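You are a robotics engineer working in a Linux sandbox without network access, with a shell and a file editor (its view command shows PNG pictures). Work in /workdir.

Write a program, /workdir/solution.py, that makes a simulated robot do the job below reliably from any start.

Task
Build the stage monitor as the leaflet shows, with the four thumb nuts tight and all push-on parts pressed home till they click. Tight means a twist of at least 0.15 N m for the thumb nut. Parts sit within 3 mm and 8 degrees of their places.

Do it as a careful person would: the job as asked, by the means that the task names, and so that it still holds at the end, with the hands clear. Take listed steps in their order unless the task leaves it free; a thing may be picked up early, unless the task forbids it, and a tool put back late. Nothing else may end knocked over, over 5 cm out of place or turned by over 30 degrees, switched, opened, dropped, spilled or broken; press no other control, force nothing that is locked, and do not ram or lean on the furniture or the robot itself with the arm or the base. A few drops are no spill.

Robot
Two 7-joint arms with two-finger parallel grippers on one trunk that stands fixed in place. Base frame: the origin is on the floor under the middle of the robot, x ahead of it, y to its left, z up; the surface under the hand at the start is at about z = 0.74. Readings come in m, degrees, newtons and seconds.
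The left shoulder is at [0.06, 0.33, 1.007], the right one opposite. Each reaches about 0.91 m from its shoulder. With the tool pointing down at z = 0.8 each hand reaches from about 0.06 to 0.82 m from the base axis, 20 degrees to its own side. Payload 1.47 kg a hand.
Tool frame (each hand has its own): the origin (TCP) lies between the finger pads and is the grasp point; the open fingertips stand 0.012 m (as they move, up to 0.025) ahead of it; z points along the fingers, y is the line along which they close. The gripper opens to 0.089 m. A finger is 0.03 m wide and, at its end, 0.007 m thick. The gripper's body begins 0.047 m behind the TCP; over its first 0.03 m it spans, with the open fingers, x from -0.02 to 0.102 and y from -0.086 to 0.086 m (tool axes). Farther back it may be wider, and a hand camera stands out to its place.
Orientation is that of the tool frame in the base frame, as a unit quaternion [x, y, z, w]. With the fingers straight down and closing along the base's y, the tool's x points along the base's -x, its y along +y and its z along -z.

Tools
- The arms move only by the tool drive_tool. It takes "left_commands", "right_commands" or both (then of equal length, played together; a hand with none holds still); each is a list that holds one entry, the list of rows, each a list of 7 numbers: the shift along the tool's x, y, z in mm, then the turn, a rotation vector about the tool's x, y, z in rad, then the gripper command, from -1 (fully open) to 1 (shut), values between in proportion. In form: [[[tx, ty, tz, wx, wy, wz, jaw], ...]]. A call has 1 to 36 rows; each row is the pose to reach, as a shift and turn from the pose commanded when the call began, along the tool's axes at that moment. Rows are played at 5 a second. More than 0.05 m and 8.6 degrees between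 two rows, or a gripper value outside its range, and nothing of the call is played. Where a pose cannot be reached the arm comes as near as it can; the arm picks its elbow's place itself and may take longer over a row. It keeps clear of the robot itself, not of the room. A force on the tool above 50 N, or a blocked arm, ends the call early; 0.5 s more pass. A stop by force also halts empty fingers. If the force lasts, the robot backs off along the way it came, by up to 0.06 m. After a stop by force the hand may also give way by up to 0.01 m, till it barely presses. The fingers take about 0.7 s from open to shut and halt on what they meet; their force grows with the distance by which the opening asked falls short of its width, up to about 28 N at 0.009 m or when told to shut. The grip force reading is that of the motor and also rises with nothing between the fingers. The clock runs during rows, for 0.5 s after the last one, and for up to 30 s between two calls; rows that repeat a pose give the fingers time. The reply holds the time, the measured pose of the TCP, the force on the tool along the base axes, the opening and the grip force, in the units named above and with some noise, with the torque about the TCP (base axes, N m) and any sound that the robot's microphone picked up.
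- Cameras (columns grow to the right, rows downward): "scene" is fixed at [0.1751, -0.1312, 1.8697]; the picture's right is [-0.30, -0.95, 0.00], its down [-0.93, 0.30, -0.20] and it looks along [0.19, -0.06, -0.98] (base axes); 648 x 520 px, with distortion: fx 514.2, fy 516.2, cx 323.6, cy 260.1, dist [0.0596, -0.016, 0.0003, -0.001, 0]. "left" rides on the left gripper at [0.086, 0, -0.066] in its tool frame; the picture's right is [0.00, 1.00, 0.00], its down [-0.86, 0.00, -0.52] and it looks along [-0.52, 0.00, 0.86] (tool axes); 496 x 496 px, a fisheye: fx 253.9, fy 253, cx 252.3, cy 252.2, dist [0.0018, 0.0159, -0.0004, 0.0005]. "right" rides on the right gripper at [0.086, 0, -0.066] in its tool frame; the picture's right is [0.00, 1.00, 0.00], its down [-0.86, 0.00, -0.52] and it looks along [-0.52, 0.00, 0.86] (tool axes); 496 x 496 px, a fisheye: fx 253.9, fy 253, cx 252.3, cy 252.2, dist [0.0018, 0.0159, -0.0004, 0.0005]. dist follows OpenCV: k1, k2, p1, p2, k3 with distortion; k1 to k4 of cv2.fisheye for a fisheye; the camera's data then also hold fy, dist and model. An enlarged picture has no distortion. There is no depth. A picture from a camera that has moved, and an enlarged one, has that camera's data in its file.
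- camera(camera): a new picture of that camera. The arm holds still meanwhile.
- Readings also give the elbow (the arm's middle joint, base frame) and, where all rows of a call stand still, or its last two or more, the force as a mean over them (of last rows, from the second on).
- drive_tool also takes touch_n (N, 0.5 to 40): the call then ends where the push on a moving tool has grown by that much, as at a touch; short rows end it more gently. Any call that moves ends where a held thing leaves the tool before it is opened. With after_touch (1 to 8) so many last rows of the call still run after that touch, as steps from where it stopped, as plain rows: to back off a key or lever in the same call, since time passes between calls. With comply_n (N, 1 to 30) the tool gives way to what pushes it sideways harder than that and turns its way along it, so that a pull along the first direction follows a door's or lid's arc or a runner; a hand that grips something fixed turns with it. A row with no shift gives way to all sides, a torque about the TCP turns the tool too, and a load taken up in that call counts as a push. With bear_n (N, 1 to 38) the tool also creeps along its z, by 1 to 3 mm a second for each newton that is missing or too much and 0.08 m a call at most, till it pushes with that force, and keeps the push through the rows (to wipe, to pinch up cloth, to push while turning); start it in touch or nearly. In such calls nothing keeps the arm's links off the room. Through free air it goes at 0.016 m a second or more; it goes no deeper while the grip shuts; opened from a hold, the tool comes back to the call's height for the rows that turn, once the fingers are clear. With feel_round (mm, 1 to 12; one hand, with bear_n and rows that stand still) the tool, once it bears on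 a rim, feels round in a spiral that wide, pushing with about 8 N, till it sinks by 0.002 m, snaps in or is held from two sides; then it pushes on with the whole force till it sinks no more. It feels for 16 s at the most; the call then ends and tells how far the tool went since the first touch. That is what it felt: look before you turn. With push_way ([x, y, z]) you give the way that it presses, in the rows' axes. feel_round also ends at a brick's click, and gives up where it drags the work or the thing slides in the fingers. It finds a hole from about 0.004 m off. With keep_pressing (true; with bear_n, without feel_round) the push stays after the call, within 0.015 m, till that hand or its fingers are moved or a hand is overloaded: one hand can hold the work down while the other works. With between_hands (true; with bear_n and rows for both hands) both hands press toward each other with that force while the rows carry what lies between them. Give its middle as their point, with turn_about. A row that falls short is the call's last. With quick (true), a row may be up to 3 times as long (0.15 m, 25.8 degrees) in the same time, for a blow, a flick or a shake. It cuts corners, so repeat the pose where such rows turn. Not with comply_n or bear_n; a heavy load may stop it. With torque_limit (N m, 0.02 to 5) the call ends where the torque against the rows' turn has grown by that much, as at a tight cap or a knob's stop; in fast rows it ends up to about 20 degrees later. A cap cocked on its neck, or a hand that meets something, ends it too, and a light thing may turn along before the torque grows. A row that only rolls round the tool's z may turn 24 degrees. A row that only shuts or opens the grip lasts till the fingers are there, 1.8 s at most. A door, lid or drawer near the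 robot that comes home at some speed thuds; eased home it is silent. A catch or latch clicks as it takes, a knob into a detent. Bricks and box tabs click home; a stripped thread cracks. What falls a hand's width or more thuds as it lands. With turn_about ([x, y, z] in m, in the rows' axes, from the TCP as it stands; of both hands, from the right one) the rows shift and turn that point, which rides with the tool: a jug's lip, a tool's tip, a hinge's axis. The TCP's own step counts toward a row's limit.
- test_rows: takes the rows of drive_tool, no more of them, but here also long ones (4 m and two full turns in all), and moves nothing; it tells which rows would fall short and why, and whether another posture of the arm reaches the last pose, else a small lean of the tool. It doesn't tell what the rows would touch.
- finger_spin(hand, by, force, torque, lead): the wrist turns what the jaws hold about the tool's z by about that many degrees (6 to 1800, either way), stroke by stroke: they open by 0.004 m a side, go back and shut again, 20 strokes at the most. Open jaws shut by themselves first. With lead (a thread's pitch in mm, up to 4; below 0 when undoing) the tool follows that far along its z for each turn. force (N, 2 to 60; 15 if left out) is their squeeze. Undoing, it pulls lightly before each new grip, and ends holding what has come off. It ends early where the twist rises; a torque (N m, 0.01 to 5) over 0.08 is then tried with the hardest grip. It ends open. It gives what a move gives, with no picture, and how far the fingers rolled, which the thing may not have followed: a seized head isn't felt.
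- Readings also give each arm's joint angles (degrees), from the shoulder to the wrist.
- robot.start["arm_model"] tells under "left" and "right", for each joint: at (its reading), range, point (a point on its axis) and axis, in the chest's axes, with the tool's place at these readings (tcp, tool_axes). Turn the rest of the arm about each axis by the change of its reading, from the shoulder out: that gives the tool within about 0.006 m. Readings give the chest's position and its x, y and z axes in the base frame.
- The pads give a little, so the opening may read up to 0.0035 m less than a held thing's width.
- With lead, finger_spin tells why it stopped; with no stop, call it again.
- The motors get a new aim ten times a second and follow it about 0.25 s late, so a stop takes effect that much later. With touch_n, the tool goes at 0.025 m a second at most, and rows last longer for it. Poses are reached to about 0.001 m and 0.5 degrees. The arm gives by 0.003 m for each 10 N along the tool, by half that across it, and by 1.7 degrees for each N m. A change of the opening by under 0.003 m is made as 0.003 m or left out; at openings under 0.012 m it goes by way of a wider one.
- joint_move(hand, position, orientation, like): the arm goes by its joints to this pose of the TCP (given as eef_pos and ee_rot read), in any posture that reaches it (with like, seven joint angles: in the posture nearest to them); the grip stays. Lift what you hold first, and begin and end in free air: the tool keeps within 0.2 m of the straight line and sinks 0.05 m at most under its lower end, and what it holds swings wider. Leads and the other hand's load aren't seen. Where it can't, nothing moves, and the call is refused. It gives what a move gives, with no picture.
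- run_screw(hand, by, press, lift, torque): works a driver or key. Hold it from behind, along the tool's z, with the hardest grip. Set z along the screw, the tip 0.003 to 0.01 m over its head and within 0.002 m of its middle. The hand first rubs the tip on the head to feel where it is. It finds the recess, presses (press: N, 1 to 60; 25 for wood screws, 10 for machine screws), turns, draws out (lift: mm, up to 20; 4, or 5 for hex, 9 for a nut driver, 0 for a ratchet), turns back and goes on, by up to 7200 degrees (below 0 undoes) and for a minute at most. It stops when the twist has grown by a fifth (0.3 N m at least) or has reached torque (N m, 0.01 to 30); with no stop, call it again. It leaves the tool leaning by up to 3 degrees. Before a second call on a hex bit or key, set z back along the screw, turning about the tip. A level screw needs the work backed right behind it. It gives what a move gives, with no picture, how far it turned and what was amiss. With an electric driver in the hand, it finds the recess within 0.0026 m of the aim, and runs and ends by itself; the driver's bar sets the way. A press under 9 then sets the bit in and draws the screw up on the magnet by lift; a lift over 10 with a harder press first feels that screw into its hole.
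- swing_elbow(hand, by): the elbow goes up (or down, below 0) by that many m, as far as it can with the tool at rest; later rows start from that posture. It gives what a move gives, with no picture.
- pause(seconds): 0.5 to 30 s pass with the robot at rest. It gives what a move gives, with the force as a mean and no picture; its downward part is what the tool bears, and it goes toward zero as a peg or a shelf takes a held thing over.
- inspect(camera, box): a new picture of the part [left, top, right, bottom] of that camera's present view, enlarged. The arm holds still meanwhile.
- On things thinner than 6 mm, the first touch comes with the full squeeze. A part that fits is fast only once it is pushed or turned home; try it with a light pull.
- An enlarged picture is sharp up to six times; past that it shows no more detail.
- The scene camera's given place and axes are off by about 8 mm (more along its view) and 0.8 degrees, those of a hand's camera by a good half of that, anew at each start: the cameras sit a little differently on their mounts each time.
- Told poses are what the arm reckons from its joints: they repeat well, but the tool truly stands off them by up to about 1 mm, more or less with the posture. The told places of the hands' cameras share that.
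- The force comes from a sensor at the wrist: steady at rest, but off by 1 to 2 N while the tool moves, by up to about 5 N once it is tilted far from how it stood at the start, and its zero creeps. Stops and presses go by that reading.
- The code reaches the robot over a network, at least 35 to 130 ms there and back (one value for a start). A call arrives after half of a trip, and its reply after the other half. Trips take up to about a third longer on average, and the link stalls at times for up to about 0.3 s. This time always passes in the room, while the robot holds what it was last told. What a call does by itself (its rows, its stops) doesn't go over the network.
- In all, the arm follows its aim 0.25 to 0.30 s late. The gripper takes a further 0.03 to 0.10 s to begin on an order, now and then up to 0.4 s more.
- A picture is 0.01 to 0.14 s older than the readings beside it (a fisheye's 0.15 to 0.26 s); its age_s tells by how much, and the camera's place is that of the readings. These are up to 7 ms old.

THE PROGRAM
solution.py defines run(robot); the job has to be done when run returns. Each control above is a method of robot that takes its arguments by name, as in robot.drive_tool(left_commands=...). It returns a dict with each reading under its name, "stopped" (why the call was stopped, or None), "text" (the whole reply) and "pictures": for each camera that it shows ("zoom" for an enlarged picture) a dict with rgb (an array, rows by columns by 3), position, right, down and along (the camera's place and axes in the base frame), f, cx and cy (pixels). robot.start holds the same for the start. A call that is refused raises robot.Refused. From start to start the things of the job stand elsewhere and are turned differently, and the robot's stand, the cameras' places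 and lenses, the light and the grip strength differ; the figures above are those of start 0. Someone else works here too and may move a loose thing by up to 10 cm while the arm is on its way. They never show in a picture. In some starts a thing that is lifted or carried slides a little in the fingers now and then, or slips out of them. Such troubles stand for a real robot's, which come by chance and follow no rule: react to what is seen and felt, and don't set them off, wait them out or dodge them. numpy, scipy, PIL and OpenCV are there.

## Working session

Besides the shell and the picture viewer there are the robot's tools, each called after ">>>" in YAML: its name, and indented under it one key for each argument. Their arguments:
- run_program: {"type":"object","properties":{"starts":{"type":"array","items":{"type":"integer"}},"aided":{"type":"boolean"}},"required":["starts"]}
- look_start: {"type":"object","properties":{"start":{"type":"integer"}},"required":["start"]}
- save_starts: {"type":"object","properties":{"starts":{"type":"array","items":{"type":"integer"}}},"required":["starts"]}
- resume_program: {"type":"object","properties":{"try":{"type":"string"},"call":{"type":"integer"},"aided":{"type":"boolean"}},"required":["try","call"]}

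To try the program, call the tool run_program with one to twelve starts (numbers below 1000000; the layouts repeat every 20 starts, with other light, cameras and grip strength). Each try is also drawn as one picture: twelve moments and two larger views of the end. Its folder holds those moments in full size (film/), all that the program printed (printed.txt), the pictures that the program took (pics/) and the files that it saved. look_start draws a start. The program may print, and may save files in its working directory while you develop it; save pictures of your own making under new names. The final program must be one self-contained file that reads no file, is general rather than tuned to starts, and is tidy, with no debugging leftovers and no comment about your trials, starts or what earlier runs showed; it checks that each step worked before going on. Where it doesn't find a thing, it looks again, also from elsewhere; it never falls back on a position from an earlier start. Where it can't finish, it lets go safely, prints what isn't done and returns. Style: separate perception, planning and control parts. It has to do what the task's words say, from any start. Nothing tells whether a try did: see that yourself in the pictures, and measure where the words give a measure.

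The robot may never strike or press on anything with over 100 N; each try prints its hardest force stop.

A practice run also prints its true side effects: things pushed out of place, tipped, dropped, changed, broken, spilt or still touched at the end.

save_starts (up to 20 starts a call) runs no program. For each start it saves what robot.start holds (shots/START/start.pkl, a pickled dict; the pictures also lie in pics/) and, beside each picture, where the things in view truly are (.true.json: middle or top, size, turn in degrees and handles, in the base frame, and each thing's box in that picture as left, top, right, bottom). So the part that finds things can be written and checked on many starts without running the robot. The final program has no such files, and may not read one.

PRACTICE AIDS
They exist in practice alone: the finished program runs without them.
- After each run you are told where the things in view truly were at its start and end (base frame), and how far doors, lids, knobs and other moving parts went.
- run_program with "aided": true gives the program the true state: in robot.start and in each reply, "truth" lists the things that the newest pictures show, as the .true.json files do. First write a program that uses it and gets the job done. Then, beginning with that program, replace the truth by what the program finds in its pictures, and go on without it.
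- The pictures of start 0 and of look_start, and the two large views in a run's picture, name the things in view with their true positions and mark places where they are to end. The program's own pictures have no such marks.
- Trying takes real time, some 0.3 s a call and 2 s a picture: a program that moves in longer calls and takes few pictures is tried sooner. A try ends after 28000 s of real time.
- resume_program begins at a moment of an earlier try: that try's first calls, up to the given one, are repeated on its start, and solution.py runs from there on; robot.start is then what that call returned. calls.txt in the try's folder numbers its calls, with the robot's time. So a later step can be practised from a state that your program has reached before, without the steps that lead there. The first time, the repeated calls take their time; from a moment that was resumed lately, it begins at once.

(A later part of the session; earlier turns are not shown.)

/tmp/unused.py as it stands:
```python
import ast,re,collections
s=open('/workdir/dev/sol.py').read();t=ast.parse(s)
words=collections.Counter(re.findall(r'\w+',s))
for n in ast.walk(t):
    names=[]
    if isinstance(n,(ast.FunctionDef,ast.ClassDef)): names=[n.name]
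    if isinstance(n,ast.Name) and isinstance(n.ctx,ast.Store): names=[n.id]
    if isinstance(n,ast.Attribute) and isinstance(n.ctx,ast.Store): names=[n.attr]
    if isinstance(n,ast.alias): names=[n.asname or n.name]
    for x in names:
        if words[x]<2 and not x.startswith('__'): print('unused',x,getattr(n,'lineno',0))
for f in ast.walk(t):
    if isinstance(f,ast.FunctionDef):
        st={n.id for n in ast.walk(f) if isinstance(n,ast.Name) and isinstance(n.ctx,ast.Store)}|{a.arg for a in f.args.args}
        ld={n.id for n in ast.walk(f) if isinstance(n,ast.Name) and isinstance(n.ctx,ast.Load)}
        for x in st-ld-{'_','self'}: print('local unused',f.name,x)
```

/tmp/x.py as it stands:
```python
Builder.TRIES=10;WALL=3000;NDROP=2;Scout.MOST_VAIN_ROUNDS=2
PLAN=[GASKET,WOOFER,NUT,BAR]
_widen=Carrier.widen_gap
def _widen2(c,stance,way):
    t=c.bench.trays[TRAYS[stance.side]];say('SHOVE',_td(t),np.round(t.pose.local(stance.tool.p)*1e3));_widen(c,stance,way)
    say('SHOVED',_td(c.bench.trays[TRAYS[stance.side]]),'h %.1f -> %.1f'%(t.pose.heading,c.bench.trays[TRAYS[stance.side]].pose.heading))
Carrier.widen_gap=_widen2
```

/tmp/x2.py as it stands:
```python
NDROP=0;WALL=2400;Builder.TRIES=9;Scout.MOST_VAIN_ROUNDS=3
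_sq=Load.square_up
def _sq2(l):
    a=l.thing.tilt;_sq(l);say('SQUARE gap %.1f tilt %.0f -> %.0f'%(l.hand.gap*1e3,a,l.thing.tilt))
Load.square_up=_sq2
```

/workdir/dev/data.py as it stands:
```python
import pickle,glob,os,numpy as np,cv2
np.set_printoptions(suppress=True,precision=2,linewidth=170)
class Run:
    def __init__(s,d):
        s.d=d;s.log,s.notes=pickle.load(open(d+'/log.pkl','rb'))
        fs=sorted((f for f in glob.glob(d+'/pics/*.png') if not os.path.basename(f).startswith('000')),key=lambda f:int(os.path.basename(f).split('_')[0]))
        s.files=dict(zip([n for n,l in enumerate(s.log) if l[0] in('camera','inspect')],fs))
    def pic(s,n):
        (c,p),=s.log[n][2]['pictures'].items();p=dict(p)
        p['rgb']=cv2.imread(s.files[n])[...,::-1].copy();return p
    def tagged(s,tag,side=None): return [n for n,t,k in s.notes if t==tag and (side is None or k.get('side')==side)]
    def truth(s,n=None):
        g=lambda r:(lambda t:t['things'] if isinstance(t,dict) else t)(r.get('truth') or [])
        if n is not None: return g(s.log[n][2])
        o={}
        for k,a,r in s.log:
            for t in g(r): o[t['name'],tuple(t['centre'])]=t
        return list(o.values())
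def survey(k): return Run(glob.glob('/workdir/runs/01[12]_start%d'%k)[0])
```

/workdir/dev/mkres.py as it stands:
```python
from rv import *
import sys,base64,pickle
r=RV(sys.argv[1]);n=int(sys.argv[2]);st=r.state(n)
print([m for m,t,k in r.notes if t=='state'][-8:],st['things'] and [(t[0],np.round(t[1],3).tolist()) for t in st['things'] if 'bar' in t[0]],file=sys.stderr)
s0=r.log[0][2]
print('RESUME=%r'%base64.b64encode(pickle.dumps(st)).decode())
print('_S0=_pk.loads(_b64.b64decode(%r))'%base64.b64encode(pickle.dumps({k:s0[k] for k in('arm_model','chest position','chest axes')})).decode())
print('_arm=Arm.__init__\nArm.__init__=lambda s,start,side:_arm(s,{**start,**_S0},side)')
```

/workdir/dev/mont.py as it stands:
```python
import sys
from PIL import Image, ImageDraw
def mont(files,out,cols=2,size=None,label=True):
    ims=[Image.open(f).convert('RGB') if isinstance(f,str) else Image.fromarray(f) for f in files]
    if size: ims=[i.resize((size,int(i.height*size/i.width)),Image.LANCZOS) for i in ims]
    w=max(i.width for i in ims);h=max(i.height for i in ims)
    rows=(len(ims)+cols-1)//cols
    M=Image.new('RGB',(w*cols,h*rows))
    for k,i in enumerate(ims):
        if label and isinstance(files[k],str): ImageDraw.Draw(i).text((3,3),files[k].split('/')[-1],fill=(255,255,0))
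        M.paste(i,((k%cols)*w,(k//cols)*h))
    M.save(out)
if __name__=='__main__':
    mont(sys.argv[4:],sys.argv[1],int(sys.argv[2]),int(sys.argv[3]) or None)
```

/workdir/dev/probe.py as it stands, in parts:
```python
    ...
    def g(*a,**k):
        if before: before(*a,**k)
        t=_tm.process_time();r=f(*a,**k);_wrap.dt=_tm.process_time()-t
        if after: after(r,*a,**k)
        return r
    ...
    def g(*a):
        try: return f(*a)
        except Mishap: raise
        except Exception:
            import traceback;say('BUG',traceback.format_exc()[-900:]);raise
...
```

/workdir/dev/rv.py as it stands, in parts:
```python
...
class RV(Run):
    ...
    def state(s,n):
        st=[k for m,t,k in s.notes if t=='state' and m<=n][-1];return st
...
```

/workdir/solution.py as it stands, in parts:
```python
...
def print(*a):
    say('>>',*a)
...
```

>>> resume_program:
  try: "028_start223"
  call: 548
  aided: true

```text
start 223: the program crashed; ended at 1633 s after 0 calls; force stops 0; side effects: none; picture: runs/029_start223/film.png
truly, at the start (base frame, m): woofer gasket middle [0.41, 0.151, 0.755], turned -94.0 degrees; yellow-cone woofer middle [0.561, 0.142, 0.782], turned -94.0 degrees; dome tweeter middle [0.587, -0.445, 0.763], turned -90.0 degrees; port tube middle [0.603, -0.529, 0.764], turned 153.0 degrees; port tube middle [0.587, -0.6, 0.774], turned -90.0 degrees; thumb nut middle [0.43, -0.43, 0.751], turned -90.0 degrees; thumb nut middle [0.43, -0.486, 0.751], turned -90.0 degrees; thumb nut middle [0.457, -0.551, 0.751], turned 100.0 degrees; thumb nut middle [0.43, -0.598, 0.751], turned -90.0 degrees; tweeter horn middle [0.482, -0.456, 0.757], turned -91.0 degrees; guard bar middle [0.524, 0.046, 0.771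], turned -94.0 degrees; guard bar middle [0.522, 0.004, 0.771], turned -94.0 degrees; rubber bumper middle [0.455, -0.667, 0.748], turned -13.0 degrees; rubber bumper middle [0.375, -0.472, 0.753], turned -41.0 degrees; rubber bumper middle [0.402, -0.547, 0.753], turned 3.0 degrees; rubber bumper middle [0.357, -0.566, 0.753], turned 10.0 degrees
truly, at the end (base frame, m): woofer gasket middle [0.488, -0.139, 0.842], turned -89.0 degrees; yellow-cone woofer middle [0.487, -0.138, 0.836], turned -89.0 degrees; dome tweeter middle [0.587, -0.445, 0.763], turned -90.0 degrees; port tube middle [0.603, -0.529, 0.764], turned 153.0 degrees; port tube middle [0.587, -0.6, 0.774], turned -90.0 degrees; thumb nut middle [0.533, -0.183, 0.854], turned -39.0 degrees; thumb nut middle [0.443, -0.185, 0.854], turned -29.0 degrees; thumb nut middle [0.532, -0.093, 0.854], turned 98.0 degrees; thumb nut middle [0.441, -0.094, 0.854], turned 3.0 degrees; tweeter horn middle [0.482, -0.456, 0.757], turned -91.0 degrees; guard bar middle [0.444, 0.039, 0.757], turned -78.0 degrees; guard bar middle [0.497, -0.026, 0.76], turned 86.0 degrees; rubber bumper middle [0.455, -0.667, 0.748], turned -13.0 degrees; rubber bumper middle [0.375, -0.472, 0.753], turned -40.0 degrees; rubber bumper middle [0.402, -0.547, 0.753], turned 4.0 degrees; rubber bumper middle [0.357, -0.566, 0.753], turned 10.0 degrees
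szMzMzM1Hv8hR64UeuFJHQFRbhR64UexHwGA8euFHrhRljAVyYW5nZZRdlChdlChHwGXgAAAAAABHQGXgAAAAAABlXZQoR8BdAAAAAAAAR0BdgAAAAAAAZV2UKEfAZeAAAAAAAEdAZeAAAAAAAGVdlChHwAgAAAAAAABHQGagAAAAAABlXZQoR8Bl4AAAAAAAR0Bl4AAAAAAAZV2UKEfAV8AAAAAAAEdAZkAAAAAAAGVdlChHwGXgAAAAAABHQGXgAAAAAABlZYwFcG9pbnSUXZQoXZQoRz+uuFHrhR64Rz/VHrhR64UfRwAAAAAAAAAAZV2UKEc/rrhR64UeuEc/1R64UeuFH0cAAAAAAAAAAGVdlChHP7R0U47zTWpHP9OuFHrhR65HP9Kn752yLQ5lXZQoRz+9B8hLXcxkRz/RHRTjvNNbRz/ST3Zf2K2sZV2UKEc/1aNuLrHEM0e/U6kqMFUyYUc/0/FBIFvAGmVdlChHP9Wjbi6xxDNHv1OpKjBVMmFHP9PxQSBbwBplXZQoRz/YwVTJhfBvR7+udsi0OVgQRz/LeANG3F1kZWWMBGF4aXOUXZQoXZQoRwAAAAAAAAAARwAAAAAAAAAAR7/wAAAAAAAAZV2UKEc/5/SH/Lkjo0c/5TdLxqfvnkcAAAAAAAAAAGVdlChHv7FocrAgxJxHP7OpKjBVMmFHv+/UlRgqmTFlXZQoRz/ojbi6xxDLRz/khYeT3Zf2R79ok3S8an76ZV2UKEe/5EgW8AaNuUc/6Em6XjU/fUc/wxj8UEgW8GVdlChHP+iQLeANG3FHP+SCQLeANG5HPzo24uscQy1lXZQoR78aNuLrHEMtR79AYk3S8an8Rz/wAAAAAAAAZWWMBnNsaWRlc5RdlCiJiYmJiYmJZYwDdGNwlF2UKEc/2MFUyYXwb0e/rnbItDlYEEc/sJa7mMfigmWMCXRvb2xfYXhlc5RdlChdlChHv/AAAAAAAABHP0OpKjBVMmFHvxo24uscQy1lXZQoRz9DqSowVTJhRz/wAAAAAAAARz9AYk3S8an8ZV2UKEc/Gjbi6xxDLUc/QGJN0vGp/Ee/8AAAAAAAAGVldYwFcmlnaHSUfZQoaAVdlChHwFBKPXCj1wpHwDT64UeuFHtHQEGUeuFHrhRHQFzuuFHrhR9HQCgPXCj1wo9HQFRzMzMzMzNHQGJPXCj1wo9laAddlChdlChHwGXgAAAAAABHQGXgAAAAAABlXZQoR8BdAAAAAAAAR0BdgAAAAAAAZV2UKEfAZeAAAAAAAEdAZeAAAAAAAGVdlChHwAgAAAAAAABHQGagAAAAAABlXZQoR8Bl4AAAAAAAR0Bl4AAAAAAAZV2UKEfAV8AAAAAAAEdAZkAAAAAAAGVdlChHwGXgAAAAAABHQGXgAAAAAABlZWgQXZQoXZQoRz+uuFHrhR64R7/VHrhR64UfRwAAAAAAAAAAZV2UKEc/rrhR64UeuEe/1R64UeuFH0cAAAAAAAAAAGVdlChHP5BIFvAGjblHv84N7SiM5wRHP9GCqZML4N9lXZQoRz+u0ojOcDr7R7/Qi0OVgQYlRz/SfVZs9B8hZV2UKEc/1xQSBbwBo0e/3A6+36Q/5kc/1DEm6XjU/mVdlChHP9cUEgW8AaNHv9wOvt+kP+ZHP9QxJul41P5lXZQoRz/bItDlYEGJR7/ewIMSbpeNRz/L987ZFocrZWVoGV2UKF2UKEcAAAAAAAAAAEcAAAAAAAAAAEc/8AAAAAAAAGVdlChHP+0KPXCj1wpHP9rhR64UeuFHAAAAAAAAAABlXZQoR7/DQE6kqMFVRz/UyylenhsJRz/t4N7SiM5wZV2UKEc/4IPkJa7mMkc/6prULDye7Ue/ymF8G9pRGmVdlChHP+pllK9PDYRHv+GCqZML4N9Hv8IjOcDr7fplXZQoRz/hsImgJ1JURz/qqmTC+De1Rz8qNuLrHEMtZV2UKEc/UGJN0vGp/Ee/Ojbi6xxDLUe/8AAAAAAAAGVlaCJdlCiJiYmJiYmJZWgkXZQoRz/bJhfBvaUSR7/ewIMSbpeNRz+xllK9PDYRZWgmXZQoXZQoR7/wAAAAAAAARz9KNuLrHEMtR79QYk3S8an8ZV2UKEc/Sjbi6xxDLUc/8AAAAAAAAEe/Ojbi6xxDLWVdlChHP1BiTdLxqfxHvzo24uscQy1Hv/AAAAAAAABlZXV1jA5jaGVzdCBwb3NpdGlvbpRdlChHAAAAAAAAAABHgAAAAAAAAABHP/AcrAgxJulljApjaGVzdCBheGVzlF2UKF2UKEc/8AAAAAAAAEcAAAAAAAAAAEcAAAAAAAAAAGVdlChHAAAAAAAAAABHP/AAAAAAAABHAAAAAAAAAABlXZQoRwAAAAAAAAAARwAAAAA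AAAAARz/wAAAAAAAAZWV1Lg=='))
        ^^^
NameError: name '_pk' is not defined. Did you mean: '_pp'?
```

```bash
cd /workdir; sed -i '1i import pickle as _pk' /tmp/res.py; sed -i 's/^print(.RESUME=/print("import pickle as _pk")\n&/' dev/mkres.py; dev/build.sh dev/probe.py dev/drop_bar.py /tmp/x.py /tmp/res.py /tmp/x2.py; cd /tmp && /workdir/dev/py -c "
import runpy;g=runpy.run_path('/workdir/solution.py');print('ok',g['WALL'],g['NDROP'])"
```

```text
ok 2400 0
```

```bash
cd /workdir; dev/py -c "
from rv import *
r=RV('028_start223');print(list(r.log[548][2]));print(r.state(548)['hands'])"
```

```text
['stopped', 'text', 't', 'left_eef_pos', 'left_ee_rot', 'left_contact_force', 'left_ft_torque', 'left_finger_gap', 'left_finger_force', 'left_joint angles', 'left_elbow', 'right_eef_pos', 'right_ee_rot', 'right_contact_force', 'right_ft_torque', 'right_finger_gap', 'right_finger_force', 'right_joint angles', 'right_elbow', "left joints allow a turn about the tool's z of", 'chest position', 'chest axes', 'truth', 'pictures']
{'right': (array([-0., -0.,  0., -0.,  0., -0.]), array([1.18, 1.16, 1.11], dtype=float32), 0.5500562429696287, True), 'left': (array([ 0.  ,  0.  , -0.01,  0.  ,  0.02,  0.  ]), array([1.16, 1.17, 1.12], dtype=float32), 0.5500562429696287, False)}
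```

>>> resume_program:
  try: "028_start223"
  call: 548
  aided: true

```text
start 223: the program ran to its end; ended at 2020 s after 194 calls; force stops 0; side effects: none; picture: runs/030_start223/film.png
truly, at the start (base frame, m): woofer gasket middle [0.41, 0.151, 0.755], turned -94.0 degrees; yellow-cone woofer middle [0.561, 0.142, 0.782], turned -94.0 degrees; dome tweeter middle [0.587, -0.445, 0.763], turned -90.0 degrees; port tube middle [0.603, -0.529, 0.764], turned 153.0 degrees; port tube middle [0.587, -0.6, 0.774], turned -90.0 degrees; thumb nut middle [0.43, -0.43, 0.751], turned -90.0 degrees; thumb nut middle [0.43, -0.486, 0.751], turned -90.0 degrees; thumb nut middle [0.457, -0.551, 0.751], turned 100.0 degrees; thumb nut middle [0.43, -0.598, 0.751], turned -90.0 degrees; tweeter horn middle [0.482, -0.456, 0.757], turned -91.0 degrees; guard bar middle [0.524, 0.046, 0.771], turned -94.0 degrees; guard bar middle [0.522, 0.004, 0.771], turned -94.0 degrees; rubber bumper middle [0.455, -0.667, 0.748], turned -13.0 degrees; rubber bumper middle [0.375, -0.472, 0.753], turned -41.0 degrees; rubber bumper middle [0.402, -0.547, 0.753], turned 3.0 degrees; rubber bumper middle [0.357, -0.566, 0.753], turned 10.0 degrees
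truly, at the end (base frame, m): woofer gasket middle [0.488, -0.139, 0.842], turned -89.0 degrees; yellow-cone woofer middle [0.487, -0.138, 0.836], turned -89.0 degrees; dome tweeter middle [0.587, -0.445, 0.763], turned -90.0 degrees; port tube middle [0.603, -0.529, 0.764], turned 153.0 degrees; port tube middle [0.587, -0.6, 0.774], turned -90.0 degrees; thumb nut middle [0.533, -0.183, 0.854], turned -39.0 degrees; thumb nut middle [0.443, -0.185, 0.854], turned -29.0 degrees; thumb nut middle [0.532, -0.093, 0.854], turned 98.0 degrees; thumb nut middle [0.441, -0.094, 0.854], turned 3.0 degrees; tweeter horn middle [0.482, -0.456, 0.757], turned -91.0 degrees; guard bar middle [0.488, -0.162, 0.852], turned 91.0 degrees; guard bar middle [0.487, -0.116, 0.852], turned 91.0 degrees; rubber bumper middle [0.455, -0.667, 0.748], turned -13.0 degrees; rubber bumper middle [0.375, -0.472, 0.753], turned -40.0 degrees; rubber bumper middle [0.402, -0.547, 0.753], turned 4.0 degrees; rubber bumper middle [0.357, -0.566, 0.753], turned 10.0 degrees
```

```bash
cd /workdir; grep -a '^# ' runs/030_start223/log.txt | grep -av 'fit cabinet' | cut -c1-170
```

```text
# STEP OK gasket 0
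# STEP OK woofer 0
# STEP OK thumb nut 0
# STEP OK thumb nut 0
# STEP OK thumb nut 0
# STEP OK thumb nut 0
# ==== guard bar (0, 39, -11) call 0 t 1633
# ALL ROUND
# study guard bar [443 38 756] t65 s0.86 [17, 21, 25] -> guard bar [444 38 757] t62 s0.76 | ['guard bar [442 40 764] t88 s0.58'] 15.0s
# admit guard bar [444 38 757] t62 s0.76
# search [0.48 0.10 0.74] 42s missing [] weak []
# PICK l [444 38 757] t62 c0.0(g0.8 p0.0 u0.0) gap20 h12/0 t0/45 lift0.0
# sight guard bar [30] s0.81 [-0.1 -0.2 -0.1] [-1.4 0.5 -0.0] at [443.6 38.3 756.6] t61
# sight guard bar [30, 35] s0.82 [-0.1 -0.0 -0.1] [0.1 0.0 -0.0] at [443.5 38.3 756.5] t61
#    feel 5 short -0.1 side [-0.6 0.1] 
# SQUARE gap 10.1 tilt 16 -> 45
# sight_load guard bar [41] s0.56 [0.3 0.2 0.2] [-3.2 0.8 0.1] at [399.2 -3.3 951.7] t42
# hand_over guard bar [47] s0.90 [-0.5 -2.0 -0.2] [-1.7 -0.6 0.2] at [399.0 -3.0 951.9] t47
#    feel 5 short -0.2 side [-0.3 0.3] 
# hand_over guard bar [47, 51] s0.80 [0.1 0.1 -0.8] [-0.2 0.3 0.0] at [398.7 -3.4 952.5] t47
#    feel 5 short -0.1 side [0.2 0.2] 
# sight_load guard bar [62] s0.92 [0.5 0.3 -0.0] [0.0 0.2 0.1] at [489.3 -161.4 868.6] t0
#    feel 4 short 4.5 side [0.4 0.3] T
# LETGO guard bar [489 -161 855] t0 s1.00 above aim 2.9
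# seated guard bar 71 True s0.82 [0.3 0.2 2.3] t0.1
#    feel 4 short 6.6 side [0.5 -0.1] T
# gauge 1.6 clicks 0
#    feel 4 short 5.4 side [0.0 0.4] T
# gauge 0.4 clicks 1
# seated guard bar 81 True s0.83 [0.1 -0.3 0.4] t0.1
# STEP OK guard bar 150
# ==== guard bar (0, 85, -11) call 81 t 1782
# SHOVE yellow tray [482 99 749] t0 s0.47 [-10. 108.  32.]
# admit guard bar [497 -8 751] t112 s0.80
# search [0.48 0.13 0.74] 12s missing [] weak []
# SHOVED yellow tray [484 124 749] t0 s0.60 h -3.9 -> -4.3
# PICK l [497 -8 751] t112 c7.1(g4.8 p1.3 u0.7) gap22 h86/-92 t9/26 lift8.0
# sight guard bar [102] s0.83 [0.8 -0.6 -0.1] [1.3 -0.9 0.5] at [497.9 -8.3 751.1] t113
# sight guard bar [102, 107] s0.60 [0.1 -0.1 -0.1] [0.0 0.6 -0.3] at [498.0 -8.3 750.9] t113
#    feel 5 short 0.3 side [0.4 -0.4] 
# SETDOWN [530.7 127.7 752.7]
#    feel 4 short 2.5 side [-0.0 -0.5] T
# LETGO guard bar [531 150 750] t94 s1.00 above aim -1.6
# study guard bar [530 149 751] t96 s0.73 [129, 133, 137] -> guard bar [530 148 751] t95 s0.72 | ['guard bar [529 151 759] t123 s0.59'] 16.0s
# admit guard bar [530 148 751] t95 s0.72
# search [0.53 0.15 0.74] 44s missing [] weak []
# PICK l [530 148 751] t95 c0.0(g1.1 p1.2 u0.0) gap20 h177/0 t0/45 lift0.0
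# sight guard bar [142] s0.74 [-0.1 0.3 0.1] [1.0 -0.6 0.1] at [530.3 148.4 750.7] t94
# sight guard bar [142, 147] s0.82 [0.3 -0.4 -0.4] [0.8 -0.3 -0.1] at [530.6 148.0 750.3] t94
#    feel 5 short -0.2 side [-0.1 0.1] 
# SQUARE gap 10.4 tilt 48 -> 48
# sight_load guard bar [153] s0.62 [-0.2 0.6 -0.1] [2.5 -0.7 -0.4] at [397.3 -1.6 954.0] t51
# hand_over guard bar [159] s0.84 [-0.4 -0.2 0.1] [0.5 -0.5 -1.3] at [398.6 -2.0 953.0] t48
#    feel 5 short 0.1 side [0.1 0.5] 
# hand_over guard bar [159, 163] s0.80 [-0.8 0.7 0.5] [2.3 -0.1 0.0] at [399.4 -2.2 952.1] t46
#    feel 5 short -0.0 side [-0.4 0.0] 
# sight_load guard bar [174] s0.94 [-0.6 0.2 -0.1] [-0.0 0.0 -0.1] at [487.2 -115.8 868.6] t0
#    feel 4 short 11.9 side [-0.3 0.1] T
# LETGO guard bar [486 -116 854] t1 s1.00 above aim 1.9
# seated guard bar 184 True s0.85 [0.2 0.2 2.2] t0.2
#    feel 4 short 6.5 side [0.7 -0.3] T
# gauge 1.5 clicks 0
#    feel 4 short 5.4 side [-0.6 -0.3] T
# gauge 0.4 clicks 1
# seated guard bar 194 True s0.84 [0.1 -0.3 0.4] t0.1
# STEP OK guard bar 237
# wall 504 sim 2019 calls 194
```

```bash
cd /workdir; cp -r src dev/src_030; cat src/*.py > solution.py; cp solution.py dev/sol.py; dev/py /tmp/unused.py; awk 'length>100' solution.py; wc solution.py; md5sum solution.py; grep -n "open(\|print(\|truth\|pickle" solution.py; python3 -m pyflakes solution.py 2>&1 | head
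```

```text
  2510  14229 119232 solution.py
01b21cd000752028516db1ee16660e7d  solution.py
2416:                print(f"{name}: {mishap}")
2510:        print(f"Not done: the {kind.name} at {place[:2]} mm on the cabinet is {state}.")
python3.13: No module named pyflakes
```

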